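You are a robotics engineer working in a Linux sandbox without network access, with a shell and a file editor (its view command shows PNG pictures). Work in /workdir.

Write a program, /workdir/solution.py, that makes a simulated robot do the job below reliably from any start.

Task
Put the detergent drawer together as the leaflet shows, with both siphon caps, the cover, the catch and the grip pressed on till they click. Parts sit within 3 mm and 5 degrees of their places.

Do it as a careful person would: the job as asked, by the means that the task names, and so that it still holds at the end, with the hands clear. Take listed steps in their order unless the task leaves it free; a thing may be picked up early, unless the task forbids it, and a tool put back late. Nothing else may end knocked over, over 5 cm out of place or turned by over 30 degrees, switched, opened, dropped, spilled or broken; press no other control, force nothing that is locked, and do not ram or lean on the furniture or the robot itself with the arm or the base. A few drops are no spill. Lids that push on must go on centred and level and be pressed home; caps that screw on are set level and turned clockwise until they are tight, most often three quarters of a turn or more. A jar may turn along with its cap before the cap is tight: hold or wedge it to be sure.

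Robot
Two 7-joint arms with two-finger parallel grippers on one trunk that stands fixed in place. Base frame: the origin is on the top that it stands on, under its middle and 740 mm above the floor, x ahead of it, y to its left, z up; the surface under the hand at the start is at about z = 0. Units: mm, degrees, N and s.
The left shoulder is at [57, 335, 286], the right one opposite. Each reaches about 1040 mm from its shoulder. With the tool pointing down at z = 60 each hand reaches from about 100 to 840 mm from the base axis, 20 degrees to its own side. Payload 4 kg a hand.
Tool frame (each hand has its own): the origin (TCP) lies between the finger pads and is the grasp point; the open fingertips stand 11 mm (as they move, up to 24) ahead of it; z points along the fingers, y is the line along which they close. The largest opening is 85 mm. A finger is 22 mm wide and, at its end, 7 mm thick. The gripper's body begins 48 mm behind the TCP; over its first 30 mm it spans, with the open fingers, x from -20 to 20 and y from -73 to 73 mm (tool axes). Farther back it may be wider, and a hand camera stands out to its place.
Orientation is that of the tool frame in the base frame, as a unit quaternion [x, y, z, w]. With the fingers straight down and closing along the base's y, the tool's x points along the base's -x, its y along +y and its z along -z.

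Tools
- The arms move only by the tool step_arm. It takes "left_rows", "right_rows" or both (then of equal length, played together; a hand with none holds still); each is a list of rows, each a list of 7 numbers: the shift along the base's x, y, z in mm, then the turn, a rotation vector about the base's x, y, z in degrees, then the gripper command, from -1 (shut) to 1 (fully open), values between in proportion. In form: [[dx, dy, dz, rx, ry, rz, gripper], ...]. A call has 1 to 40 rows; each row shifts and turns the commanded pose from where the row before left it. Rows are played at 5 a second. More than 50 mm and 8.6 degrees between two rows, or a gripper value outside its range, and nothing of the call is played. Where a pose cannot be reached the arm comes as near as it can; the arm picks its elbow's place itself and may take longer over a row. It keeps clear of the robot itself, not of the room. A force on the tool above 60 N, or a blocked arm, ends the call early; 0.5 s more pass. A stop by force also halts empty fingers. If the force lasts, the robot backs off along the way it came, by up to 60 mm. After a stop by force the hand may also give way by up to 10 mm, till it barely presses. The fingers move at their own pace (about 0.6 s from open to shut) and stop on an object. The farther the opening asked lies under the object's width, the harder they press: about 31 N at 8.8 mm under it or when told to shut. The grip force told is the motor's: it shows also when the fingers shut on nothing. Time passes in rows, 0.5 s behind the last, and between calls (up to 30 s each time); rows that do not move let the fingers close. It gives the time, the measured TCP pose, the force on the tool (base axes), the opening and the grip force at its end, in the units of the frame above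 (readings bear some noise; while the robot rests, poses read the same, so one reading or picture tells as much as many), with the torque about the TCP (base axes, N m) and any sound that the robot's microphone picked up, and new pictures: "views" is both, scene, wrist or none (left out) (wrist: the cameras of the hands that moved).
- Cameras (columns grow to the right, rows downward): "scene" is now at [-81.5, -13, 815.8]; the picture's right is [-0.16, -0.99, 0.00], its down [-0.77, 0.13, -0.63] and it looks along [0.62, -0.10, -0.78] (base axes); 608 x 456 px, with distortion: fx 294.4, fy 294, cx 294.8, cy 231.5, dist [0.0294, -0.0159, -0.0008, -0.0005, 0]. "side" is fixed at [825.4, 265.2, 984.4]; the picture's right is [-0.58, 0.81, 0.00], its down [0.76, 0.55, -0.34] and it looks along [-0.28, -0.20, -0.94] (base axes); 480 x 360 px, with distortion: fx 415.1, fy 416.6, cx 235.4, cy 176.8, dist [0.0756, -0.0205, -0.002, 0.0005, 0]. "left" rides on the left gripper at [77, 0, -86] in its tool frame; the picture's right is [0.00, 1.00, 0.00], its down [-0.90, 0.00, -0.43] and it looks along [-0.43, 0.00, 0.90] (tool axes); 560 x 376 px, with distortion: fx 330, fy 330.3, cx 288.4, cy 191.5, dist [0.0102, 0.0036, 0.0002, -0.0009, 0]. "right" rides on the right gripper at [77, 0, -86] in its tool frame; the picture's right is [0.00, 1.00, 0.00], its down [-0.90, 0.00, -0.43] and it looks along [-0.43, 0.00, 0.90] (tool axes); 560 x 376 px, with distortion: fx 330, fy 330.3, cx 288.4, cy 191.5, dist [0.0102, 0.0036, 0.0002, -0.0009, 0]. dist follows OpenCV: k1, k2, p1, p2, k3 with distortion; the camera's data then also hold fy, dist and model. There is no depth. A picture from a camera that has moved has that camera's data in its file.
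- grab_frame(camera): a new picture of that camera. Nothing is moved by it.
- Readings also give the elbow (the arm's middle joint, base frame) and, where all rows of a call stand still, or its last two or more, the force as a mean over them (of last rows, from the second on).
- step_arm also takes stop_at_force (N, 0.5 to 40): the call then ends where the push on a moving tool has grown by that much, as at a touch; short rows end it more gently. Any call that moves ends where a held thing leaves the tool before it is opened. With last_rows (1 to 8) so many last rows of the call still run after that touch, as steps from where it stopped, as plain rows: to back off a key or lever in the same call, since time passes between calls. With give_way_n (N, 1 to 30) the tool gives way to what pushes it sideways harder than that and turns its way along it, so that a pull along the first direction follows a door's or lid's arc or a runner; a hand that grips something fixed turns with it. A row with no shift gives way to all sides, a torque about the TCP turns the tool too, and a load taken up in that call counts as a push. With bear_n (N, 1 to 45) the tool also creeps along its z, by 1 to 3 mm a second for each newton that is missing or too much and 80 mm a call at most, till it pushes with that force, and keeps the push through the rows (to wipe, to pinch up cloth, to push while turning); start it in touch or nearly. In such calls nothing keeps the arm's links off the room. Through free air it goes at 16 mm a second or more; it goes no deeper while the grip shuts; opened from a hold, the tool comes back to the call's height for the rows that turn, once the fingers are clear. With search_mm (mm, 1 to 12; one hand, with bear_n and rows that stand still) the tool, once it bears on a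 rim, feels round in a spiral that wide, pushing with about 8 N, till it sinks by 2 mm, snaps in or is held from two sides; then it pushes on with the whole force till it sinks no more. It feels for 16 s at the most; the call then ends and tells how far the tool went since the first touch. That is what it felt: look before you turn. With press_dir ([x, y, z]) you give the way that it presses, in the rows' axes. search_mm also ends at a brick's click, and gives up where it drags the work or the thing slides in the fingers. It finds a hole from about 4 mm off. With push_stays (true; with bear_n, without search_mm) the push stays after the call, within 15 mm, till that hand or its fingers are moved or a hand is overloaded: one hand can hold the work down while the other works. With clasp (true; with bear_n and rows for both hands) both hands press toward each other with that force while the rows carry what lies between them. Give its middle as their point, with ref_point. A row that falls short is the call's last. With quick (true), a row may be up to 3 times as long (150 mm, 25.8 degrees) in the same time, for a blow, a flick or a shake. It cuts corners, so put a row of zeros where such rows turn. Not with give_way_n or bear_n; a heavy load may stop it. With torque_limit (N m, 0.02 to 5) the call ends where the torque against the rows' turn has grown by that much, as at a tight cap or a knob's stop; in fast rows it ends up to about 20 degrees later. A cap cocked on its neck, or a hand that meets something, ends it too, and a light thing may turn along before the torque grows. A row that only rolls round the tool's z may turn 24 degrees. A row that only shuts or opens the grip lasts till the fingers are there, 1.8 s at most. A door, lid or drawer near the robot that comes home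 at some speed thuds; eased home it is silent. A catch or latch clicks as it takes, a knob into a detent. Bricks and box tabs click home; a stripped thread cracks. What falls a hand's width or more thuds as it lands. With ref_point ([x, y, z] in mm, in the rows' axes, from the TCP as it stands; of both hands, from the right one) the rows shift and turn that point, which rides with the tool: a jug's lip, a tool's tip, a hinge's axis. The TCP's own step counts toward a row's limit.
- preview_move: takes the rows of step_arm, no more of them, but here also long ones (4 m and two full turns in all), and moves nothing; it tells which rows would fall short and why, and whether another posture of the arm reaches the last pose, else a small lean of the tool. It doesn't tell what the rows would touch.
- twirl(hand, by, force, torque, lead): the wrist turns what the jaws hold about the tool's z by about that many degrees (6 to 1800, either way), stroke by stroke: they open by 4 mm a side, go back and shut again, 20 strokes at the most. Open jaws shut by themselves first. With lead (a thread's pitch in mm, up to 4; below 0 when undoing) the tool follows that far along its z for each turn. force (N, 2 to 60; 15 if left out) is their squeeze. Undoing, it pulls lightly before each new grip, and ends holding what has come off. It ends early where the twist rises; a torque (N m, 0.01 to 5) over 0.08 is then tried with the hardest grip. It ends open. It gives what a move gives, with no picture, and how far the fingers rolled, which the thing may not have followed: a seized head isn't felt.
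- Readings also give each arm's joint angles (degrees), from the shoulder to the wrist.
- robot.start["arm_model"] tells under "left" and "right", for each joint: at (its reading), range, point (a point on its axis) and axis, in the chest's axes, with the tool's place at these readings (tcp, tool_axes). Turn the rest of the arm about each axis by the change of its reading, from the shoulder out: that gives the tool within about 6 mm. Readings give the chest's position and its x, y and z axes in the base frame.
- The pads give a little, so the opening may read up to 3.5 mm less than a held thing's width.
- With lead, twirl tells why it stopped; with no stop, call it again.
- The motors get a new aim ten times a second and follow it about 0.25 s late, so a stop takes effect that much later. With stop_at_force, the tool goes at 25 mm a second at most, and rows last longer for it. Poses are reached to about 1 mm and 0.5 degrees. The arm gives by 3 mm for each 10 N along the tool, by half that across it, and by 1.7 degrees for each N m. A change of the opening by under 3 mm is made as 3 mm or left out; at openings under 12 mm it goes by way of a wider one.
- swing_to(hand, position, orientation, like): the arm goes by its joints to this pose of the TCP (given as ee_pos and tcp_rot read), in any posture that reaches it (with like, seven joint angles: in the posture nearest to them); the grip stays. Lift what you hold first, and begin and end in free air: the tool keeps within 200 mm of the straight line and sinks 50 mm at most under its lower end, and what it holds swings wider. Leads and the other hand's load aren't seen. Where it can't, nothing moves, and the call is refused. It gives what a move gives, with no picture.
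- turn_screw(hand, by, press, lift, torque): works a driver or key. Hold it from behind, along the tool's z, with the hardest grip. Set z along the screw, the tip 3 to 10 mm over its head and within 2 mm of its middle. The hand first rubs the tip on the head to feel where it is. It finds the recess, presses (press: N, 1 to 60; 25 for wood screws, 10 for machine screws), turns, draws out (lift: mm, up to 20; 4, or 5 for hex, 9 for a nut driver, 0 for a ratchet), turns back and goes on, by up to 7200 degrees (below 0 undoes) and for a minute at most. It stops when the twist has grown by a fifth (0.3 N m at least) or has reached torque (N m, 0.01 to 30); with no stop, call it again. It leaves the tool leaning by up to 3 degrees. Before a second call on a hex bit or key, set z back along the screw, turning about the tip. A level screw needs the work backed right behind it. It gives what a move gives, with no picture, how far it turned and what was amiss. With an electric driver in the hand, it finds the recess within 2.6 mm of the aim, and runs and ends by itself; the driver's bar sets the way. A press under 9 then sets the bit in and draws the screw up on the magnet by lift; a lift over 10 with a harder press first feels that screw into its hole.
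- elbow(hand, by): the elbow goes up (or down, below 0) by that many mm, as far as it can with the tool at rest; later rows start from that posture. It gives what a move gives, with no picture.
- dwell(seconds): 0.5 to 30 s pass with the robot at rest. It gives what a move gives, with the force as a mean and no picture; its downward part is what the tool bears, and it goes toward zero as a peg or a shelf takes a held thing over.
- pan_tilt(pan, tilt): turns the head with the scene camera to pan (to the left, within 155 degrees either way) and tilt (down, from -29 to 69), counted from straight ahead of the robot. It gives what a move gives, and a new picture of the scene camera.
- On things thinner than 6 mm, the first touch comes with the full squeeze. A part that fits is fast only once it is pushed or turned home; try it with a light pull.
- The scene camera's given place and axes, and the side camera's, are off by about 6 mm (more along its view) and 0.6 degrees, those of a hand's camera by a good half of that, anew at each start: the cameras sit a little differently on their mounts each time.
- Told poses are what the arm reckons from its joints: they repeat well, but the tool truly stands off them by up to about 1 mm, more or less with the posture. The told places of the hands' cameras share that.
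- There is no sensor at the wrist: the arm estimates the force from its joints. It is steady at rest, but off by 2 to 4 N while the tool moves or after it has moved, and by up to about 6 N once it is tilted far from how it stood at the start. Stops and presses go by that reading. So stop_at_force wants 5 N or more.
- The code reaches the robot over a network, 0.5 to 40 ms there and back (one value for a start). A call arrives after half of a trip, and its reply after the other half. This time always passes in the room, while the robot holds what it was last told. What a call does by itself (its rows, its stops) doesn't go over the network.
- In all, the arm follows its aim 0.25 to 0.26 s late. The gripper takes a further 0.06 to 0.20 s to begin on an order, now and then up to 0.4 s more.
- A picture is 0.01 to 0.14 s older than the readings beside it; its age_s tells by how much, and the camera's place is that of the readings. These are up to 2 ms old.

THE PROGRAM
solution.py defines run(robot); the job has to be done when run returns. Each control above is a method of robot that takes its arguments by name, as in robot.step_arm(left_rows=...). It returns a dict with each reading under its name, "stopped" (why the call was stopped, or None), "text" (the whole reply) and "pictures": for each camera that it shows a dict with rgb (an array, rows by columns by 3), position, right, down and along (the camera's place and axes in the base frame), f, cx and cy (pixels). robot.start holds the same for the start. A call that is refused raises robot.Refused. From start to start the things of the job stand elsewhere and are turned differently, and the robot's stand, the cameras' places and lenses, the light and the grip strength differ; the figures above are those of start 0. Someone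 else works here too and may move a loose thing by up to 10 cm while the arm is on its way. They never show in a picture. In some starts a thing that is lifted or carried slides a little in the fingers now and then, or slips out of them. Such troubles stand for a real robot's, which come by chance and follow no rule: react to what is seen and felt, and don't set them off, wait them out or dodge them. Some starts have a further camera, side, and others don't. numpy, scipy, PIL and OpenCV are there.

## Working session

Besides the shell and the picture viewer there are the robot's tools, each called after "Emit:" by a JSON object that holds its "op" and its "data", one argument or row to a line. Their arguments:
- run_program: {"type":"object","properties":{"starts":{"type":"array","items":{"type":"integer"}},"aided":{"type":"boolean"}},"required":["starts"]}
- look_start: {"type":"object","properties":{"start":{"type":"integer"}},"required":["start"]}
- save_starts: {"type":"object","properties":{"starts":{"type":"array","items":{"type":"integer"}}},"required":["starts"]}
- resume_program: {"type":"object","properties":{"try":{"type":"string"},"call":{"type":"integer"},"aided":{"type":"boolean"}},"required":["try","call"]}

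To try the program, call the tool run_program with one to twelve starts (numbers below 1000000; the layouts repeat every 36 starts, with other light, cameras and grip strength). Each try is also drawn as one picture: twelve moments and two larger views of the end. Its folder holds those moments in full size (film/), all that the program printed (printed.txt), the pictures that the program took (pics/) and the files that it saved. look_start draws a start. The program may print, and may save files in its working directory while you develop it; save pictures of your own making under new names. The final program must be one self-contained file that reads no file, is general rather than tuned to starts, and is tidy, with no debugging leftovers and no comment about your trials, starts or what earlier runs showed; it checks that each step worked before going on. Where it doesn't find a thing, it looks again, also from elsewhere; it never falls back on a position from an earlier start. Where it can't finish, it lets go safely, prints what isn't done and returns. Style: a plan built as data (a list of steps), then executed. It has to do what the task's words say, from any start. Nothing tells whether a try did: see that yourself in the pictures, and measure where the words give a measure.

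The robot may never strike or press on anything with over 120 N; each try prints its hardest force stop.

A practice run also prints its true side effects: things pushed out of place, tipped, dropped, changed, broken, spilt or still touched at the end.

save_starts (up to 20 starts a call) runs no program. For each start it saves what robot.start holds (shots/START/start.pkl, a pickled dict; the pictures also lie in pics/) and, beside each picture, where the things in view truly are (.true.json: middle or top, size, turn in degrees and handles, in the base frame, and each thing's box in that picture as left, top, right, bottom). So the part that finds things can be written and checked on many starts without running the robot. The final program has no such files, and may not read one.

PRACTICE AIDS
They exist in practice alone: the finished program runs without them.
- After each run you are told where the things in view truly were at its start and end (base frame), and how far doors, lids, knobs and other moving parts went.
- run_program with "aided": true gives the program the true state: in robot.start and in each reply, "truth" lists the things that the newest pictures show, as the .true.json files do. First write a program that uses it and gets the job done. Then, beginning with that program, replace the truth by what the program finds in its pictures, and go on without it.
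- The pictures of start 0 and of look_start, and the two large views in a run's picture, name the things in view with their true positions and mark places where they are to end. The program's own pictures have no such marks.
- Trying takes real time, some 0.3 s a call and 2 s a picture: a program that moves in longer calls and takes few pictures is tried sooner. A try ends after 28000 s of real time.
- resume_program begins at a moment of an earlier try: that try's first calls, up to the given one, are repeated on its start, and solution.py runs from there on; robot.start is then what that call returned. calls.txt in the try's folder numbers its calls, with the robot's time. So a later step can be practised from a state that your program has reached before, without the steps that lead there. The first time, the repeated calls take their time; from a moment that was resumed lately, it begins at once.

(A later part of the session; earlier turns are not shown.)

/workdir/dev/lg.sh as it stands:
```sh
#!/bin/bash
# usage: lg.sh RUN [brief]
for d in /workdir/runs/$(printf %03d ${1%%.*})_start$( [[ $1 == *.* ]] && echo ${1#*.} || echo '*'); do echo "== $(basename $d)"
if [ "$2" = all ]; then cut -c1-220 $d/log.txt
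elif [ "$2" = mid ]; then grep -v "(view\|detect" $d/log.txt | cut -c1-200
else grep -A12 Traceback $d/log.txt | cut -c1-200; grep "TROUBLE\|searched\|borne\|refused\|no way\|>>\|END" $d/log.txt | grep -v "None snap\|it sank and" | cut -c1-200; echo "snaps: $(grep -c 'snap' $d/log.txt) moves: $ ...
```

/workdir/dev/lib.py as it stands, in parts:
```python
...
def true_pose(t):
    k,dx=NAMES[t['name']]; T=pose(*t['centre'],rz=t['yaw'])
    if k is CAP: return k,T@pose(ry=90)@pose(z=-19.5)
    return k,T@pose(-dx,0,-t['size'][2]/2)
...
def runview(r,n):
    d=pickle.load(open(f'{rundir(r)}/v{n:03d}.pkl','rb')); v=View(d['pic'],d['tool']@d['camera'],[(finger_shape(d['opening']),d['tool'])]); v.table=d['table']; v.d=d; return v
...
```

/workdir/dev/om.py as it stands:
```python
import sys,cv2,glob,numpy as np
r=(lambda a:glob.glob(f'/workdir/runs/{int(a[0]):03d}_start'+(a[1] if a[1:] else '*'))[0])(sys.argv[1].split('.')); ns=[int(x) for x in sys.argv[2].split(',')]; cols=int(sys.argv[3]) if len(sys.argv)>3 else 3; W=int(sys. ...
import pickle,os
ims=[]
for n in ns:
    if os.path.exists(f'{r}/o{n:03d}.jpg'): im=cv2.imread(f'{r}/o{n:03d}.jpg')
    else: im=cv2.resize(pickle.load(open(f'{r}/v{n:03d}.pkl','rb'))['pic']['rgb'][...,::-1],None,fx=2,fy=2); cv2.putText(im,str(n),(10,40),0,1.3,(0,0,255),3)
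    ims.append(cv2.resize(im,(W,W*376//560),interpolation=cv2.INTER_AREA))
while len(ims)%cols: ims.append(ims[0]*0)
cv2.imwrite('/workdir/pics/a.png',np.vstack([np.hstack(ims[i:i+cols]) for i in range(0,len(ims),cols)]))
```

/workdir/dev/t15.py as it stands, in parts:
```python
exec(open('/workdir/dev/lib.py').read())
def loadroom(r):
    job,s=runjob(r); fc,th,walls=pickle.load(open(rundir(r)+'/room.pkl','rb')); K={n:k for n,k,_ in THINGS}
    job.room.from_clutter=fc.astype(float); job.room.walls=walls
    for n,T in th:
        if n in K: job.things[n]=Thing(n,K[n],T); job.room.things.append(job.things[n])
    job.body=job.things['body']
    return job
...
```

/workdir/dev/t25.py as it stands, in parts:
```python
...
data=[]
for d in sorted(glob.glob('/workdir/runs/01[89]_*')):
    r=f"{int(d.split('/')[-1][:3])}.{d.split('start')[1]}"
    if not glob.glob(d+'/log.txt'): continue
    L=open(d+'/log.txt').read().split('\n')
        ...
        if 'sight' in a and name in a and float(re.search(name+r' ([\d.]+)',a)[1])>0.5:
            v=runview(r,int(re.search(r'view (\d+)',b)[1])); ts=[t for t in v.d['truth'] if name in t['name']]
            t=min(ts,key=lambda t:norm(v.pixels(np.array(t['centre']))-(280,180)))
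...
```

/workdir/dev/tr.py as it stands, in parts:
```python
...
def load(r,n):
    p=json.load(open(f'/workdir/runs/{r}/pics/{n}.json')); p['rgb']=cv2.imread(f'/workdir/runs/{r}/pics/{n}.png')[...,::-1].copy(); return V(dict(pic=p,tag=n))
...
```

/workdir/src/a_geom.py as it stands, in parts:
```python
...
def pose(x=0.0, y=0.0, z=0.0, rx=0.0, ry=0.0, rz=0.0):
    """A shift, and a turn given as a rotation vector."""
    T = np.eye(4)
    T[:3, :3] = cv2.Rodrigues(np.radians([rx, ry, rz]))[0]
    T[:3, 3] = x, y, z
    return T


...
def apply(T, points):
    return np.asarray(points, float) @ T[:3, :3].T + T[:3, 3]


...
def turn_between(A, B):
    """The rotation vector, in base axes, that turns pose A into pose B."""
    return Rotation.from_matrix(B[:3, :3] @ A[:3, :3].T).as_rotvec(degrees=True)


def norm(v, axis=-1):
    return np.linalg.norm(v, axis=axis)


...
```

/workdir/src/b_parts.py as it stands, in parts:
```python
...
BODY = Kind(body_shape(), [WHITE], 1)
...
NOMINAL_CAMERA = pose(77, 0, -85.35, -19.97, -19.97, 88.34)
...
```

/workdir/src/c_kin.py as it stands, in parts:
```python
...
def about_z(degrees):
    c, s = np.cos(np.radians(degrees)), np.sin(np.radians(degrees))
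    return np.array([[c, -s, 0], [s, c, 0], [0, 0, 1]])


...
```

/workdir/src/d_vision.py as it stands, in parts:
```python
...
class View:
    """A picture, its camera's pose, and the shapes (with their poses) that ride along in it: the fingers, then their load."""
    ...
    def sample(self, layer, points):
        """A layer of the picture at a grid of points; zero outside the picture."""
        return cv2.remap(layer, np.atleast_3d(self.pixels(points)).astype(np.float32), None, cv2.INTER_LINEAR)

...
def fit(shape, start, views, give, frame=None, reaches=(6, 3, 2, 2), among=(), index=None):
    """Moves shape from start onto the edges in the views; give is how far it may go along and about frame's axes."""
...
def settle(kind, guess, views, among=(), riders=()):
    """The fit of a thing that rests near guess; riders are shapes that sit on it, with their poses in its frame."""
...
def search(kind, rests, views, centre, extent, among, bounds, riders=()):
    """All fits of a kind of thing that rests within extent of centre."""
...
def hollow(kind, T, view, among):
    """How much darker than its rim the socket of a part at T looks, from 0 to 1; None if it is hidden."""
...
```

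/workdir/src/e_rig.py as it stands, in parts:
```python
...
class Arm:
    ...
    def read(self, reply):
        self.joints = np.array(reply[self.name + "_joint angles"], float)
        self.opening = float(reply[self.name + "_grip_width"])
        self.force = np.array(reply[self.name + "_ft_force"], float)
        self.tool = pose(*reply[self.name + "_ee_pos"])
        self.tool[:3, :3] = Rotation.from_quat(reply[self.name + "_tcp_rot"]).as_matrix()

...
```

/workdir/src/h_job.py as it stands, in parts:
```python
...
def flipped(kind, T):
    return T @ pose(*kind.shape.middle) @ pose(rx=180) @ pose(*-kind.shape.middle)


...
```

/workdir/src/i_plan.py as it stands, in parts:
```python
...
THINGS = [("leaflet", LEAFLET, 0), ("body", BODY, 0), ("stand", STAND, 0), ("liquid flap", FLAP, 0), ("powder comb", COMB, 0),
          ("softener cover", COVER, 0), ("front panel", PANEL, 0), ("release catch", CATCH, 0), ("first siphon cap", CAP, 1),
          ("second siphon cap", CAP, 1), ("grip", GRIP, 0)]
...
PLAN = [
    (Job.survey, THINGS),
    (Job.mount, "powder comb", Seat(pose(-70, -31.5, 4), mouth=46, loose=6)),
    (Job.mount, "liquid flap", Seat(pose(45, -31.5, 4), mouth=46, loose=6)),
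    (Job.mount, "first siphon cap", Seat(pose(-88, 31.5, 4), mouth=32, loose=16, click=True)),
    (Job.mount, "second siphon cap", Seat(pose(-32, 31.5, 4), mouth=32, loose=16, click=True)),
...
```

View /workdir/pics/a.png

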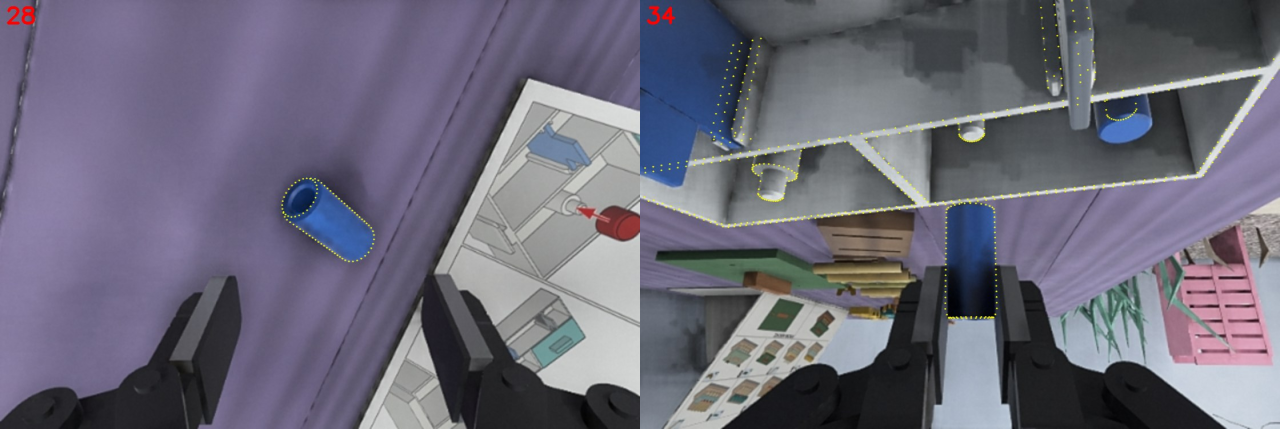

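```bash
cd /workdir && cat > dev/t31.py <<'EOF'
exec(open('/workdir/dev/lib.py').read())
import re
rows=[];ims=[]
for d in sorted(glob.glob('/workdir/runs/01[89]_*')+glob.glob('/workdir/runs/02[02]_*')):
    if not glob.glob(d+'/room.pkl') or not glob.glob(d+'/log.txt'): continue
    r=d.split('/')[-1].replace('_start','.'); L=open(d+'/log.txt').read().split('\n')
    th=dict(pickle.load(open(d+'/room.pkl','rb'))[1]); K={n:k for n,k,_ in THINGS}
    for i,l in enumerate(L):
        if '] hole' in l and 'view' in L[i-1] and 'sight' in L[i-2]:
            name=re.search(r'sight (.*?) \d',L[i-2])[1]; n=int(re.search(r'view (\d+)',L[i-1])[1])
            try: v=runview(r,n)
            except Exception as e: continue
            kind=K[name]; c=v.eye-v.pose[:3,2]*v.eye[2]/v.pose[2,2]
            fs=[settle(kind,th[name],[v])]
            if fs[0].support<0.7: fs=search(kind,kind.rests,[v],c,120,[],[])
            if not fs: continue
            f=max(fs,key=lambda f:f.score)
            if f.support<0.65: continue
            for T in (f.pose,flipped(kind,f.pose)):
                h=hollow(kind,T,v,[])
                if h is None: continue
                circle, socket = np.array([about_z(a)[:, 0] for a in range(0, 360, 15)]), np.r_[kind.socket, 0]
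                pts=apply(T,[circle*s for s in (0.25*socket,0.5*socket,0.75*socket,(socket+kind.shape.high)/2)])
                light=v.sample(v.image,pts).sum(-1)
                rows.append((h,1-np.percentile(light[:3],10)/np.percentile(light[2:],75),1-np.percentile(light[:3],10)/np.median(light[3]),r,n,name))
rows.sort()
pickle.dump(rows,open('/tmp/holes.pkl','wb'))
for x in rows:
    if 0.04<x[0]<0.36 or (x[0]<0.1 and x[1]>0.12): print(np.round(x[:3],2),*x[3:])
print(len(rows))
EOF
timeout 560 python dev/t31.py
```

```text
[0.04 0.08 0.07] 018.9 21 first siphon cap
[0.04 0.09 0.07] 022.25 28 second siphon cap
[0.04 0.09 0.07] 022.17 26 first siphon cap
[0.04 0.06 0.06] 018.16 32 second siphon cap
[0.05 0.07 0.06] 018.11 27 first siphon cap
[0.05 0.18 0.08] 018.17 27 first siphon cap
[0.05 0.11 0.09] 020.24 22 first siphon cap
[0.06 0.08 0.08] 019.29 18 first siphon cap
[0.06 0.09 0.09] 020.25 27 second siphon cap
[0.07 0.09 0.09] 022.30 30 second siphon cap
[0.08 0.1  0.1 ] 020.30 27 second siphon cap
[0.08 0.16 0.11] 018.15 45 second siphon cap
[0.1  0.15 0.13] 022.17 35 second siphon cap
[0.11 0.15 0.14] 018.6 32 second siphon cap
[0.23 0.34 0.29] 022.19 28 second siphon cap
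[0.24 0.42 0.35] 022.18 19 first siphon cap
[0.25 0.44 0.38] 020.18 18 first siphon cap
[0.29 0.46 0.39] 020.25 18 first siphon cap
[0.29 0.43 0.38] 022.25 19 first siphon cap
[0.29 0.41 0.36] 022.32 19 first siphon cap
[0.3  0.37 0.36] 019.25 29 second siphon cap
[0.32 0.4  0.38] 019.19 24 second siphon cap
[0.32 0.46 0.42] 022.33 19 first siphon cap
[0.34 0.49 0.43] 019.20 27 second siphon cap
[0.34 0.44 0.4 ] 018.11 42 second siphon cap
[0.35 0.43 0.42] 018.6 31 second siphon cap
196
```

```bash
cd /workdir && dev/lg.sh 22.24 all | awk -F'[][ ]' '$2>=335' | grep -v "detect" | cut -c1-170 | head -110
```

```text
[336 590s] pushed [ 0.37  0.23 46.35] [-0.8 -0.3 -1.2] 4 None
[337 610s] searched [-0.53  0.33 -2.35] [1.8 0.4 6.4] 4
[341 614s] measure 0.89 2160 [-0.4   0.44  0.91] [0.07 0.06 0.11]
[341 614s]   (view 61 )
[341 614s] check 0.95 904 [ 0.33 -0.08 -0.24] [-0.19  0.3   0.15]
[341 614s]   (view 61 )
[341 614s] MOVE grip right 15 18 20 34 False True [594.13  36.67  71.24]
[345 622s] sight grip 0.97 355 [-6.46  0.58 -0.03] [ 0.02 -0.14 -0.34]
[345 622s]   (view 62 )
[345 622s] hole 0.0
[349 627s] gripped 19.9 20 [ 0.12 -0.2   0.18] [ 0.5 -0.9 -1.3]
[353 630s]    TRUE 63 drawer grip tool [-0.16 -0.83  0.41] world [-0.39  0.78 -0.36] tilt 0 0 down [ 0.26 -0.    0.97]
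[357 640s]    TRUE 64 drawer grip tool [0.26 0.75 1.95] world [-0.3   0.72 -1.96] tilt 1 0 down [0.26 0.01 0.97]
[357 640s] in hand 0.72 383 19.9 [0.05 0.01 0.82] [0.01 0.09 0.01]
[357 640s] measure 0.86 2011 [-1.59 -0.99  2.57] [-0.45  0.21  0.37]
[357 640s]   (view 64 )
[357 640s] off 3.22
[360 644s]    TRUE 65 drawer grip tool [0.05 0.06 1.91] world [ 0.3   0.33 -1.86] tilt 1 0 down [0.26 0.01 0.97]
[360 644s] in hand 0.79 382 19.9 [-0.53 -0.05  1.87] [-0.02 -2.91 -0.14]
[360 644s] measure 0.4 1840 [0.46 0.6  1.72] [-0.16 -0.14 -0.14]
[360 644s]   (view 65 )
[360 644s] TROUBLE the body is not where it was
[363 648s]    TRUE 66 drawer grip tool [0.09 0.62 1.9 ] world [-0.1   0.72 -1.86] tilt 1 0 down [0.26 0.01 0.97]
[363 648s]   (view 66 )
[368 655s]    TRUE 67 drawer grip tool [0.21 0.06 1.23] world [ 0.64 -0.46 -0.97] tilt 44 45 down [-0.4   0.38  0.84]
[368 655s]   (view 67 )
[368 655s] MOVE grip right 33 12 19.9 33.9 True True [615.55  11.96  71.66]
[372 662s]    TRUE 68 drawer grip tool [0.23 0.74 1.51] world [-0.41  0.62 -1.53] tilt 2 3 down [0.21 0.   0.98]
[372 662s] in hand 0.87 379 19.9 [-0.3   0.01  2.8 ] [-0.01 -1.49  0.01]
[372 662s] measure 0.68 2041 [-2.    1.79 -1.03] [-0.08  0.08  0.14]
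[372 662s]   (view 68 )
[372 662s] off 2.47
[375 665s]    TRUE 69 drawer grip tool [0.05 0.82 1.55] world [-0.3   0.81 -1.52] tilt 0 2 down [0.23 0.01 0.97]
[375 665s] in hand 0.87 379 19.9 [-0.19  0.03  2.72] [-0.02 -1.48  0.  ]
[375 665s] measure 0.7 2030 [-0.13 -0.31  0.36] [0.16 0.06 0.19]
[375 665s]   (view 69 )
[375 665s] off 0.26
[377 672s] pushed [  0.27  -0.04 -18.96] [ 1.  -0.7 -0.2] 4 None
[383 679s] measure 0.71 2024 [-1.68  1.76 -0.08] [-0.16  0.1  -0.25]
[383 679s]   (view 70 )
[389 689s] measure 0.72 1940 [-0.13  0.35  0.  ] [-0.06  0.03 -0.01]
[389 689s]   (view 71 )
[389 689s] check 0.26 274 [-0.57 -0.76 -0.01] [ 0.03 -0.05  0.05]
[389 689s]   (view 71 )
[394 697s] measure 0.74 1300 [0.02 0.77 0.39] [ 0.06 -0.08 -0.07]
[394 697s]   (view 72 )
[394 697s] check 0.3 304 [-1.55  0.25  0.01] [-0.04 -0.03  0.11]
[394 697s]   (view 72 )
[394 697s] TROUBLE the grip is not home
[397 699s] measure 0.69 1155 [ 0.05 -0.31 -0.25] [ 0.03 -0.12  0.  ]
[397 699s]   (view 73 )
[400 705s] measure 0.71 1800 [-0.69  0.4   0.04] [-0.2   0.09  0.01]
[400 705s]   (view 74 )
[404 711s] measure 0.65 981 [ 0.29 -0.12 -0.01] [-0.04  0.1  -0.01]
[404 711s]   (view 75 )
[407 716s] measure 0.69 1706 [ 0.02  0.65 -0.31] [ 0.36 -0.36 -0.05]
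[407 716s]   (view 76 )
[407 716s]   (view 73 74 75 76 )
[407 716s] tumbled [(0.85, 291, array([626.,   7.,   5.]), 95), (0.85, 212, array([624.,   9.,   8.]), 105), (0.85, 212, array([624.,   9.,   8.]), 105)]
[407 716s]    TRUE drawer grip [623.0, 10.0, 8.0] 0 135.0
[407 716s]   (view 73 74 75 76 )
[407 716s] TROUBLE the grip cannot be gripped as it lies
[410 736s] measure 0.64 1047 [ 0.35 -0.15  0.36] [-0.08  0.01  0.06]
[410 736s]   (view 77 )
[413 742s] measure 0.62 1790 [-1.27  0.63 -0.35] [-0.07  0.07 -0.  ]
[413 742s]   (view 78 )
[417 748s] measure 0.62 824 [ 0.25 -0.02  0.06] [-0.02  0.11  0.09]
[417 748s]   (view 79 )
[420 754s] measure 0.74 1698 [-0.29  0.68  0.19] [ 0.2  -0.21 -0.12]
[420 754s]   (view 80 )
[420 754s]   (view 77 78 79 80 )
[420 754s] tumbled [(0.94, 338, array([624.,   9.,   8.]), 1), (0.77, 294, array([626.,   7.,   6.]), 92), (0.77, 294, array([626.,   7.,   6.]), 88)]
[420 754s]    TRUE drawer grip [623.0, 10.0, 8.0] 0 135.0
[420 754s]   (view 77 78 79 80 )
[420 754s] TROUBLE the grip cannot be gripped as it lies
[423 772s] measure 0.63 961 [ 1.25 -1.52  0.32] [-0.07  0.05  0.04]
[423 772s]   (view 81 )
[426 778s] measure 0.62 1774 [-1.43  1.03 -0.56] [-0.03  0.06  0.02]
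[426 778s]   (view 82 )
[430 785s] measure 0.59 881 [ 0.37 -0.14  0.19] [-0.09  0.12 -0.01]
[430 785s]   (view 83 )
[433 790s] measure 0.79 1656 [0.18 0.73 0.24] [ 0.13 -0.15 -0.06]
[433 790s]   (view 84 )
[433 790s]   (view 81 82 83 84 )
[433 790s] tumbled [(0.75, 283, array([626.,   7.,   6.]), 92), (0.75, 282, array([626.,   7.,   6.]), 88), (0.85, 291, array([623.,  10.,  11.]), 18)]
[433 790s]    TRUE drawer grip [623.0, 10.0, 8.0] 0 135.0
[433 790s]   (view 81 82 83 84 )
[433 790s] TROUBLE the grip cannot be gripped as it lies
[436 811s] measure 0.68 1001 [-3.52  4.13  0.61] [-0.3  -0.35 -0.01]
[436 811s]   (view 85 )
[439 817s] measure 0.66 1671 [ 1.56 -2.79 -1.06] [-0.05  0.32  0.01]
[439 817s]   (view 86 )
[443 823s] measure 0.6 872 [ 1.65 -1.56  0.05] [-0.01  0.16  0.08]
[443 823s]   (view 87 )
[446 828s] measure 0.77 1672 [-0.02  1.04 -0.02] [ 0.18 -0.07 -0.02]
[446 828s]   (view 88 )
[446 828s]   (view 85 86 87 88 )
[446 828s] tumbled [(0.96, 465, array([624.,   9.,   8.]), 177), (0.96, 461, array([624.,   9.,   8.]), 3), (0.95, 424, array([624.,   9.,   8.]), 180)]
[446 828s]    TRUE drawer grip [623.0, 10.0, 8.0] 0 135.0
[446 828s]   (view 85 86 87 88 )
[446 828s] TROUBLE the grip cannot be gripped as it lies
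[449 848s] measure 0.64 975 [-3.83  4.2   0.18] [-0.1   0.02  0.01]
[449 848s]   (view 89 )
[452 854s] measure 0.58 1659 [-0.39 -0.4  -0.2 ] [-0.1   0.12 -0.01]
[452 854s]   (view 90 )
[456 860s] measure 0.67 769 [-0.18 -0.25  0.1 ] [-0.04  0.2   0.06]
[456 860s]   (view 91 )
[459 866s] measure 0.68 1636 [ 0.67 -0.18  0.15] [ 0.34 -0.13  0.02]
[459 866s]   (view 92 )
[459 866s]   (view 89 90 91 92 )
```

```bash
cd /workdir && python dev/om.py 22.24 64,65,66,67,68,69 2 700; dev/lg.sh 22.24 all | awk -F'[][ ]' '$2>=360 && $2<=368' | cut -c1-250
```

```text
[360 644s]    TRUE 65 drawer grip tool [0.05 0.06 1.91] world [ 0.3   0.33 -1.86] tilt 1 0 down [0.26 0.01 0.97]
[360 644s] in hand 0.79 382 19.9 [-0.53 -0.05  1.87] [-0.02 -2.91 -0.14]
[360 644s] measure 0.4 1840 [0.46 0.6  1.72] [-0.16 -0.14 -0.14]
[360 644s]   (view 65 )
[360 644s] TROUBLE the body is not where it was
[363 648s]    TRUE 66 drawer grip tool [0.09 0.62 1.9 ] world [-0.1   0.72 -1.86] tilt 1 0 down [0.26 0.01 0.97]
[363 648s] detect body []
[363 648s]   (view 66 )
[368 655s]    TRUE 67 drawer grip tool [0.21 0.06 1.23] world [ 0.64 -0.46 -0.97] tilt 44 45 down [-0.4   0.38  0.84]
[368 655s] detect body [(0.62, 318, array([529., 111.,  27.])), (0.64, 170, array([454., 197.,  27.]))]
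[368 655s]   (view 67 )
[368 655s] MOVE grip right 33 12 19.9 33.9 True True [615.55  11.96  71.66]
```

View /workdir/pics/a.png

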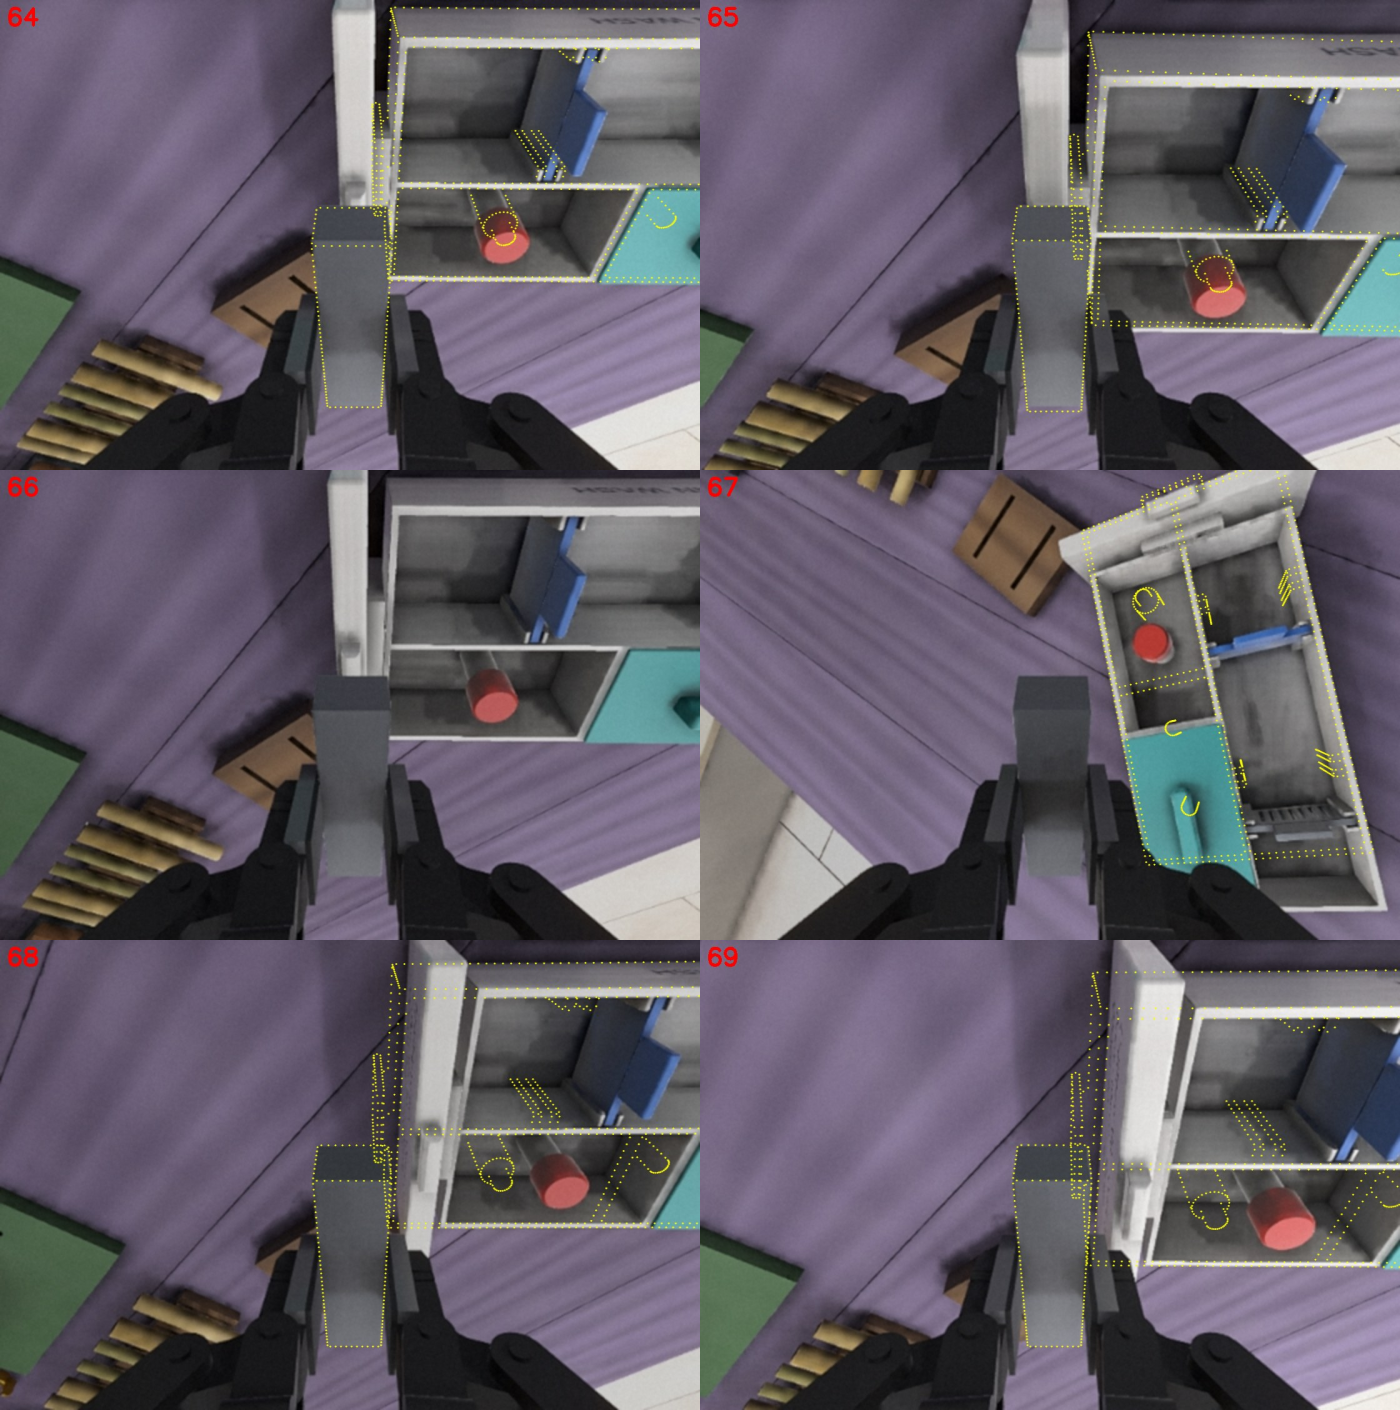

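```bash
cd /workdir && cat src/a_geom.py | sed -n 1,177p
```

```text
"""Assembles a washing machine's detergent drawer with two arms.

The parts are found by fitting solid models to the cameras' pictures.  Each step of PLAN is carried out by
choosing a hand and a grasp that reach both the part and its seat (setting the part down in between where
none does), measuring part and seat once more just before they meet, and checking the outcome.
Lengths are in mm, angles in degrees, poses are 4 x 4 matrices in the base frame.
"""
import contextlib
import copy
import functools
import itertools
from dataclasses import dataclass, field

import cv2
import numpy as np
from scipy import ndimage
from scipy.spatial.transform import Rotation


class Failed(Exception):
    """An attempt did not work; the step may be tried again."""


# ---------------------------------------------------------------- poses and solids

def pose(x=0.0, y=0.0, z=0.0, rx=0.0, ry=0.0, rz=0.0):
    """A shift, and a turn given as a rotation vector."""
    T = np.eye(4)
    T[:3, :3] = cv2.Rodrigues(np.radians([rx, ry, rz]))[0]
    T[:3, 3] = x, y, z
    return T


def inverse(T):
    out = np.eye(4)
    out[:3, :3] = T[:3, :3].T
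    out[:3, 3] = -T[:3, :3].T @ T[:3, 3]
    return out


def apply(T, points):
    return np.asarray(points, float) @ T[:3, :3].T + T[:3, 3]


def shifted(T, by):
    out = T.copy()
    out[:3, 3] += by
    return out


def raised(T, by):
    return shifted(T, (0, 0, by))


def turn_between(A, B):
    """The rotation vector, in base axes, that turns pose A into pose B."""
    return Rotation.from_matrix(B[:3, :3] @ A[:3, :3].T).as_rotvec(degrees=True)


def norm(v, axis=-1):
    return np.linalg.norm(v, axis=axis)


def unit(v):
    v = np.asarray(v, float)
    return v / np.maximum(norm(v)[..., None], 1e-9)


def angle(a, b):
    return np.degrees(np.arccos(np.clip(np.dot(unit(a), unit(b)), -1, 1)))


def heading(v):
    return np.degrees(np.arctan2(v[1], v[0]))


def wrap(degrees):
    return (np.asarray(degrees) + 180) % 360 - 180


class Solid:
    """A convex solid about (x, y), lofted through sections (z, half length, half width, corner radius)."""

    def __init__(self, x, y, sections, frame=None):
        smooth = 7 if sections[0][3] > 3 else 3 if sections[0][3] else 1
        rings = []
        for z, hx, hy, r in sections:
            ring = []
            for k, (sx, sy) in enumerate(((1, 1), (-1, 1), (-1, -1), (1, -1))):
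                for a in np.radians(90 * k + 90 * (np.arange(smooth) + 0.5) / smooth):
                    ring.append((x + sx * (hx - r) + 1.003 * r * np.cos(a), y + sy * (hy - r) + 1.003 * r * np.sin(a), z))
            rings.append(ring)
        rings = apply(np.eye(4) if frame is None else frame, rings)
        up = np.array([0, 0, 1.0]) if frame is None else frame[:3, 2]
        following = np.roll(rings, -1, 1)
        sides = unit(np.cross(following[:-1] - rings[:-1], rings[1:] - rings[:-1]))
        caps = np.broadcast_to(up, sides[:1].shape)
        bands = np.concatenate([-caps, sides, caps])
        self.corners = rings.reshape(-1, 3)
        self.normals = np.vstack([sides.reshape(-1, 3), -up, up])
        self.offsets = np.r_[(sides * rings[:-1]).sum(-1).ravel(), -up @ rings[0, 0], up @ rings[-1, 0]]
        self.edges = np.vstack([np.stack([rings, following, bands[:-1], bands[1:]], 2).reshape(-1, 4, 3),
                                np.stack([rings[:-1], rings[1:], np.roll(sides, 1, 1), sides], 2).reshape(-1, 4, 3)])

    def distance(self, points):
        """A lower bound of the distance to the solid, below zero inside."""
        return (points @ self.normals.T - self.offsets).max(-1)

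    def hides(self, eye, points, margin=0.0):
        start = self.normals @ eye - self.offsets - margin
        slope = (points - eye) @ self.normals.T
        slope[np.abs(slope) < 1e-9] = 1e-9
        t = -start / slope
        enter = np.where(slope < 0, t, 0).max(1)
        leave = np.where(slope > 0, t, 1).min(1)
        return np.maximum(enter, 0) < np.minimum(leave, 1)


def block(x0, x1, y0, y1, z0, z1, radius=0.0, top=(0, 0), bottom=(0, 0), frame=None):
    """A box with rounded upright edges; top and bottom are chamfers: (inset along x, inset along y)."""
    hx, hy = abs(x1 - x0) / 2, abs(y1 - y0) / 2

    def end(z, chamfer, inward):
        sections = [(z, hx - chamfer[0], hy - chamfer[1], max(radius - max(chamfer), min(radius, 0.3)))]
        return sections + [(z + inward * max(chamfer), hx, hy, radius)] * bool(max(chamfer))
    return Solid((x0 + x1) / 2, (y0 + y1) / 2, end(z0, bottom, 1) + end(z1, top, -1)[::-1], frame)


def rod(x, y, radius, z0, z1, chamfer=(0, 0)):
    """An upright cylinder; the chamfer at its top is (inset, height)."""
    rings = [(z0, radius), (z1 - chamfer[1], radius)] + [(z1, radius - chamfer[0])] * any(chamfer)
    return Solid(x, y, [(z, r, r, r) for z, r in rings])


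def edge_points(edges, spacing):
    """Points along edges (start, end, normals of the two faces), with their directions and those normals."""
    counts = np.ceil(norm(edges[:, 1] - edges[:, 0]) / spacing - 0.37).clip(1).astype(int)
    share = np.concatenate([(np.arange(n) + 0.5) / n for n in counts])[:, None]
    edges = np.repeat(edges, counts, 0)
    steps = (edges[:, 1] - edges[:, 0]) / np.repeat(counts, counts)[:, None]
    return edges[:, 0] + share * (edges[:, 1] - edges[:, 0]), steps, edges[:, 2:]


class Shape:
    """Convex solids joined into one thing, with points along its outward edges and along marks on its faces."""

    def __init__(self, *solids, spacing=2.0, marks=None):
        self.solids = solids
        self.corners = np.vstack([s.corners for s in solids])
        self.low, self.high = self.corners.min(0), self.corners.max(0)
        self.middle = (self.low + self.high) / 2
        self.radius = norm(self.corners - self.middle).max()
        points, steps, faces = edge_points(np.vstack([s.edges for s in solids]), spacing)
        bare = np.min([self.distance(points + 0.2 * faces[:, k] - 0.06 * faces[:, 1 - k]) for k in (0, 1)], 0) > 0
        outline = [(points[bare], steps[bare], faces[bare])] + ([] if marks is None else [edge_points(marks, spacing / 2)])
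        self.points, self.steps, self.faces = (np.concatenate(a) for a in zip(*outline))
        self.marked = np.arange(len(self.points)) >= bare.sum()
        self.sharp = (self.faces[:, 0] * self.faces[:, 1]).sum(1) < 0.6

    def distance(self, points):
        return np.min([s.distance(points) for s in self.solids], 0)

    def filling(self):
        """Points spread evenly through the thing, and the volume that each stands for."""
        points = np.random.default_rng(0).uniform(self.low, self.high, (3000, 3))
        return points[self.distance(points) < 0], np.prod(self.high - self.low) / len(points)

    def hides(self, eye, points, margin=0.0):
        return np.any([s.hides(eye, points, margin) for s in self.solids], 0)

    def seen_from(self, eye):
        """Which edge points show from eye."""
        facing = np.einsum("nkj,nj->nk", self.faces, unit(eye - self.points))
        shown = (facing > 0).sum(1)
        index = np.flatnonzero(np.where(self.marked, facing[:, 0] > 0.25, (shown == 1) | (shown == 2) & self.sharp))
        return index[~self.hides(eye, self.points[index] + 0.15 * unit(self.faces[index].sum(1)))]
```

```bash
cd /workdir && cat > dev/t32.py <<'EOF'
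exec(open('/workdir/dev/lib.py').read())
r=sys.argv[1]
for n in map(int,sys.argv[2].split(',')):
    v=runview(r,n); t=[t for t in v.d['truth'] if 'body' in t['name']]
    if not t: print(n,'no truth'); continue
    k,T=true_pose(t[0]); f=fit(BODY.shape,T,[v],(3,3,1.5,.4,.4,2),reaches=(6,4,3,2,2))
    f2=fit(BODY.shape,T,[v],(3,3,6,1,1,2),reaches=(8,6,4,3,2,2))
    print(n,v.d['arm'],t[0]['centre'],t[0]['yaw'],t[0]['tilt'],'|',round(f.support,2),(f.pose-T)[:3,3],turn_between(T,f.pose),'|',round(f2.support,2),(f2.pose-T)[:3,3],turn_between(T,f2.pose))
print(v.d['camera'][:3,3], turn_between(NOMINAL_CAMERA,v.d['camera']))
EOF
python dev/t32.py 22.24 58,59,60,61,64,65,66,67,68,69,70,71,72; dev/lg.sh 22.24 all | grep measure | head -40 | cut -c1-100
```

```text
58 right [507.0, 136.0, 26.0] -49.0 0 | 0.88 [ 0.61 -1.11  0.48] [ 0.01 -0.24 -0.16] | 0.85 [-0.44 -1.94  5.62] [ 0.12 -0.81 -0.08]
59 right [507.0, 136.0, 26.0] -49.0 0 | 0.66 [ 1.13 -0.89 -0.54] [ 0.05 -0.22  0.01] | 0.67 [ 1.18 -0.94 -0.61] [ 0.01 -0.32  0.04]
60 right [507.0, 136.0, 26.0] -49.0 0 | 0.65 [ 1.17 -0.48 -0.43] [ 0.   -0.11  0.04] | 0.65 [ 1.2  -0.51 -0.46] [-0.01 -0.15  0.04]
61 right [507.0, 136.0, 26.0] -49.0 0 | 0.74 [ 0.65 -0.24 -0.39] [ 0.   -0.26  0.15] | 0.74 [ 0.68 -0.27 -0.42] [-0.02 -0.31  0.17]
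64 right [507.0, 136.0, 26.0] -49.0 0 | 0.73 [ 0.13 -0.32 -0.29] [-0.03  0.1   0.16] | 0.72 [ 0.11 -0.31 -0.28] [-0.03  0.12  0.17]
65 right [507.0, 136.0, 26.0] -49.0 0 | 0.69 [ 0.04 -0.12 -0.55] [-0.18 -0.1   0.09] | 0.71 [ 0.22 -0.2  -0.75] [-0.31 -0.19  0.02]
66 right [507.0, 136.0, 26.0] -49.0 0 | 0.74 [ 0.3  -0.82 -0.3 ] [-0.17 -0.07  0.06] | 0.74 [ 0.36 -0.86 -0.38] [-0.23 -0.11  0.04]
67 right [507.0, 136.0, 26.0] -49.0 0 | 0.72 [ 0.74 -0.44  0.4 ] [ 0.06 -0.06  0.12] | 0.72 [ 0.84 -0.38  0.45] [ 0.19 -0.16  0.11]
68 right [507.0, 136.0, 26.0] -49.0 0 | 0.71 [-0.08 -0.04 -0.26] [-0.1   0.11  0.14] | 0.71 [-0.05 -0.07 -0.3 ] [-0.14  0.1   0.13]
69 right [507.0, 136.0, 26.0] -49.0 0 | 0.7 [ 0.3  -0.54 -0.49] [-0.26 -0.13  0.1 ] | 0.7 [ 0.41 -0.63 -0.6 ] [-0.33 -0.2   0.08]
70 right [505.0, 138.0, 26.0] -49.0 0 | 0.7 [ 0.09 -0.53 -0.14] [-0.11  0.17  0.16] | 0.7 [ 0.08 -0.56 -0.12] [-0.15  0.2   0.16]
71 right [505.0, 138.0, 26.0] -49.0 0 | 0.71 [ 0.21 -0.4  -0.16] [-0.07  0.19  0.17] | 0.71 [ 0.16 -0.39 -0.13] [-0.07  0.24  0.18]
72 right [505.0, 138.0, 26.0] -49.0 0 | 0.74 [ 1.06 -0.46 -0.01] [-0.11 -0.12  0.1 ] | 0.74 [ 1.23 -0.64 -0.32] [-0.3  -0.29  0.1 ]
[ 81.95   1.97 -88.73] [-0.13  0.07 -0.11]
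[43 98s] measure 0.95 1926 [-1.   -2.36  0.61] [-0.2  -0.01 -0.07]
[46 101s] measure 0.96 2018 [-0.04  0.27 -0.1 ] [-0.02 -0.03  0.  ]
[52 113s] measure 0.96 2095 [-0.15 -1.4   0.06] [ 0.09  0.02 -0.16]
[68 135s] measure 0.92 2293 [ 1.03  0.9  -0.13] [ 0.    0.02 -0.01]
[71 138s] measure 0.94 2200 [0.32 0.09 0.02] [-0.1  -0.02 -0.1 ]
[77 151s] measure 0.94 2639 [-0.41 -0.04  0.27] [0.03 0.13 0.04]
[134 241s] measure 0.98 2414 [-1.15 -0.4  -0.51] [ 0.12 -0.05  0.09]
[137 244s] measure 0.97 2465 [0.37 0.32 0.03] [ 0.09 -0.05  0.01]
[143 268s] measure 0.97 2276 [ 2.48 -8.64 -0.19] [0.01 0.04 0.71]
[146 271s] measure 0.97 2392 [-0.07 -0.32  0.17] [ 0.02 -0.02  0.  ]
[154 284s] measure 0.98 2280 [ 0.24 -0.04  0.13] [-0.06  0.06 -0.04]
[183 325s] measure 0.0 0 [0. 0. 0.] [ 0. -0.  0.]
[186 330s] measure 0.0 0 [0. 0. 0.] [ 0. -0.  0.]
[193 342s] measure 0.78 24 [ 6.87 -7.21 -1.99] [ 0.   -0.   -0.05]
[196 347s] measure 0.0 0 [0. 0. 0.] [ 0. -0.  0.]
[224 403s] measure 0.93 2652 [ 1.79 -1.56 -3.28] [-0.09 -0.21  0.27]
[227 406s] measure 0.87 3127 [-0.01  0.26 -0.26] [ 0.05 -0.06  0.04]
[236 426s] measure 0.95 3120 [-2.36 -4.05 -0.3 ] [-0.06  0.13  0.69]
[261 471s] measure 0.98 1342 [0.33 1.22 0.55] [-0.04 -0.15 -0.1 ]
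[264 474s] measure 0.94 1360 [ 0.25 -0.26 -0.07] [ 0.02  0.02 -0.02]
[272 485s] measure 0.95 1453 [0.62 0.6  0.23] [ 0.01 -0.07 -0.  ]
[296 522s] measure 0.86 2517 [ 0.24  0.26 -0.69] [-0.04 -0.15  0.33]
[299 525s] measure 0.91 2646 [ 0.15 -0.02 -0.3 ] [-0.03 -0.05  0.02]
[302 533s]   >> step_arm stopped in row 8 (right hand): it sank and bears again, or is held from two
[308 539s] measure 0.9 2532 [ 0.95 -0.35  0.04] [0.03 0.04 0.03]
[331 582s] measure 0.92 1899 [1.   0.15 0.2 ] [0.05 0.04 0.37]
[334 585s] measure 0.88 1897 [0.14 0.24 0.24] [-0.12  0.09  0.13]
[341 614s] measure 0.89 2160 [-0.4   0.44  0.91] [0.07 0.06 0.11]
[357 640s] measure 0.86 2011 [-1.59 -0.99  2.57] [-0.45  0.21  0.37]
[360 644s] measure 0.4 1840 [0.46 0.6  1.72] [-0.16 -0.14 -0.14]
[372 662s] measure 0.68 2041 [-2.    1.79 -1.03] [-0.08  0.08  0.14]
[375 665s] measure 0.7 2030 [-0.13 -0.31  0.36] [0.16 0.06 0.19]
[383 679s] measure 0.71 2024 [-1.68  1.76 -0.08] [-0.16  0.1  -0.25]
[389 689s] measure 0.72 1940 [-0.13  0.35  0.  ] [-0.06  0.03 -0.01]
[394 697s] measure 0.74 1300 [0.02 0.77 0.39] [ 0.06 -0.08 -0.07]
[397 699s] measure 0.69 1155 [ 0.05 -0.31 -0.25] [ 0.03 -0.12  0.  ]
[400 705s] measure 0.71 1800 [-0.69  0.4   0.04] [-0.2   0.09  0.01]
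[404 711s] measure 0.65 981 [ 0.29 -0.12 -0.01] [-0.04  0.1  -0.01]
[407 716s] measure 0.69 1706 [ 0.02  0.65 -0.31] [ 0.36 -0.36 -0.05]
[410 736s] measure 0.64 1047 [ 0.35 -0.15  0.36] [-0.08  0.01  0.06]
```

```bash
cd /workdir && dev/lg.sh 22.19 all | awk -F'[][ ]' '$2>=392 && $2<=450' | grep -v TRUE | cut -c1-250; python dev/om.py 22.19 77,78,79,80,81,82 3 560
```

```text
[392 715s] in hand 0.74 203 17.2 [ 1.23 -0.07 -3.23] [-0.08 -1.3  -0.01]
[392 715s] measure 0.08 2336 [ 0.16  0.86 -0.05] [-0.07  0.01  0.35]
[392 715s]   (view 76 )
[392 715s] TROUBLE the body is not where it was
[394 718s] detect body []
[394 718s]   (view 77 )
[399 724s] detect body []
[399 724s]   (view 78 )
[424 757s] detect body []
[424 757s]   (view 79 80 81 82 83 84 )
[448 789s] detect body []
[448 789s]   (view 85 86 87 88 89 90 )
[448 789s] TROUBLE the body is nowhere to be seen
```

View /workdir/pics/a.png

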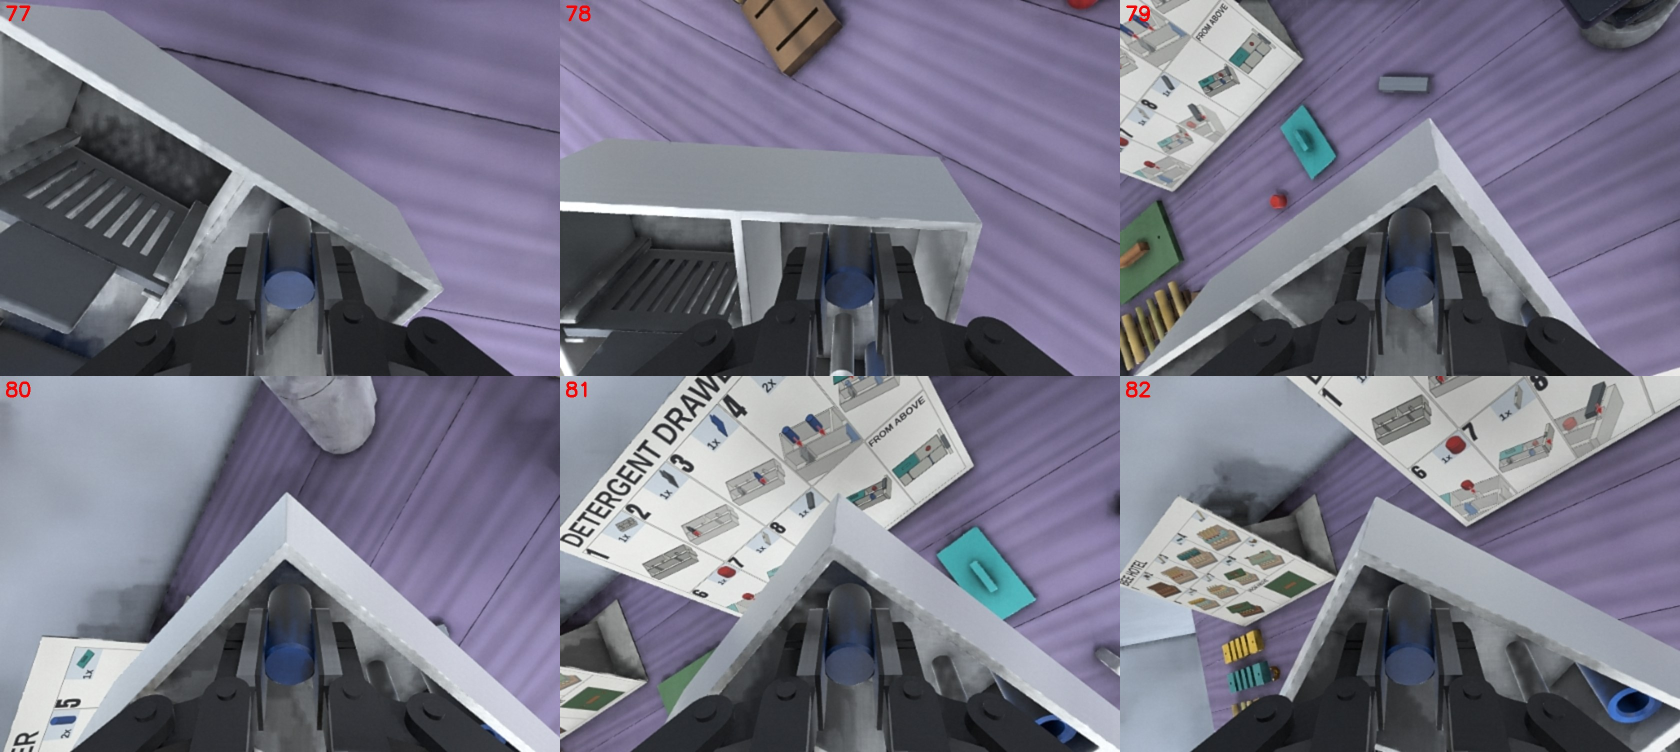

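```bash
cd /workdir && grep -H "searched" runs/01[789]_*/log.txt runs/02*_*/log.txt | python -c "
import sys,re,numpy as np
rows=[]
for l in sys.stdin:
    v=np.array(re.search(r'searched \[(.*?)\]',l)[1].split(),float); rows.append((round(np.hypot(*v[:2]),1),v[2],l.split('/')[1],l.split(':[')[1].split()[0]))
rows.sort(); print(len(rows)); print([r[0] for r in rows]); [print(r) for r in rows if r[0]>2.5]
"
cat > dev/bodybench.py <<'EOF'
exec(open('/workdir/dev/lib.py').read())
import re
K={n:k for n,k,_ in THINGS}
def cases(runs,every=1):
    for d in sorted(sum([glob.glob(f'/workdir/runs/{r:03d}_*') for r in runs],[])):
        if not glob.glob(d+'/log.txt'): continue
        r=d.split('/')[-1].replace('_start','.'); L=open(d+'/log.txt').read().split('\n'); c=0
        for i,l in enumerate(L):
            if '] measure' in l and 'view' in L[i+1]:
                c+=1
                if c%every: continue
                n=int(re.search(r'view (\d+)',L[i+1])[1]); v=runview(r,n)
                t=[t for t in v.d['truth'] or [] if 'body' in t['name']]
                if not t or t[0]['tilt']>1 or t[0]['centre'][2]>27: continue
                T=true_pose(t[0])[1]; riders=[]
                for _,name,seat in PLAN[1:-1]:
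                    m=apply(T@seat.pose,K[name].shape.middle)
                    if name!=v.d['load'] and any(name.split()[-1] in u['name'] and norm(np.subtract(u['centre'],m))<6 for u in v.d['truth']): riders.append((K[name].shape,seat.pose))
                if v.d['load']:
                    own=v.own+[(K[v.d['load']].shape,v.d['tool']@v.d['held'])]; w=View(v.lens,v.pose,own); w.table=v.table; w.d=v.d; v=w
                yield r,n,v,T,riders,l
EOF
```

```text
46
[np.float64(0.1), np.float64(0.1), np.float64(0.2), np.float64(0.3), np.float64(0.3), np.float64(0.3), np.float64(0.4), np.float64(0.4), np.float64(0.4), np.float64(0.4), np.float64(0.5), np.float64(0.5), np.float64(0.5), np.float64(0.5), np.float64(0.6), np.float64(0.6), np.float64(0.6), np.float64(0.7), np.float64(0.7), np.float64(0.7), np.float64(0.7), np.float64(0.8), np.float64(0.8), np.float64(0.8), np.float64(0.8), np.float64(0.9), np.float64(0.9), np.float64(1.0), np.float64(1.1), np.float64(1.2), np.float64(1.2), np.float64(1.3), np.float64(1.3), np.float64(1.3), np.float64(1.4), np.float64(1.4), np.float64(1.9), np.float64(1.9), np.float64(3.0), np.float64(3.1), np.float64(4.2), np.float64(4.2), np.float64(5.2), np.float64(5.4), np.float64(5.4), np.float64(5.6)]
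(np.float64(3.0), np.float64(0.11), '018_start10', '359')
(np.float64(3.1), np.float64(0.49), '018_start12', '306')
(np.float64(4.2), np.float64(-2.79), '017_start5', '381')
(np.float64(4.2), np.float64(-2.09), '020_start30', '279')
(np.float64(5.2), np.float64(18.31), '017_start5', '183')
(np.float64(5.4), np.float64(-2.17), '018_start16', '646')
(np.float64(5.4), np.float64(20.4), '022_start19', '199')
(np.float64(5.6), np.float64(3.13), '019_start20', '190')
```

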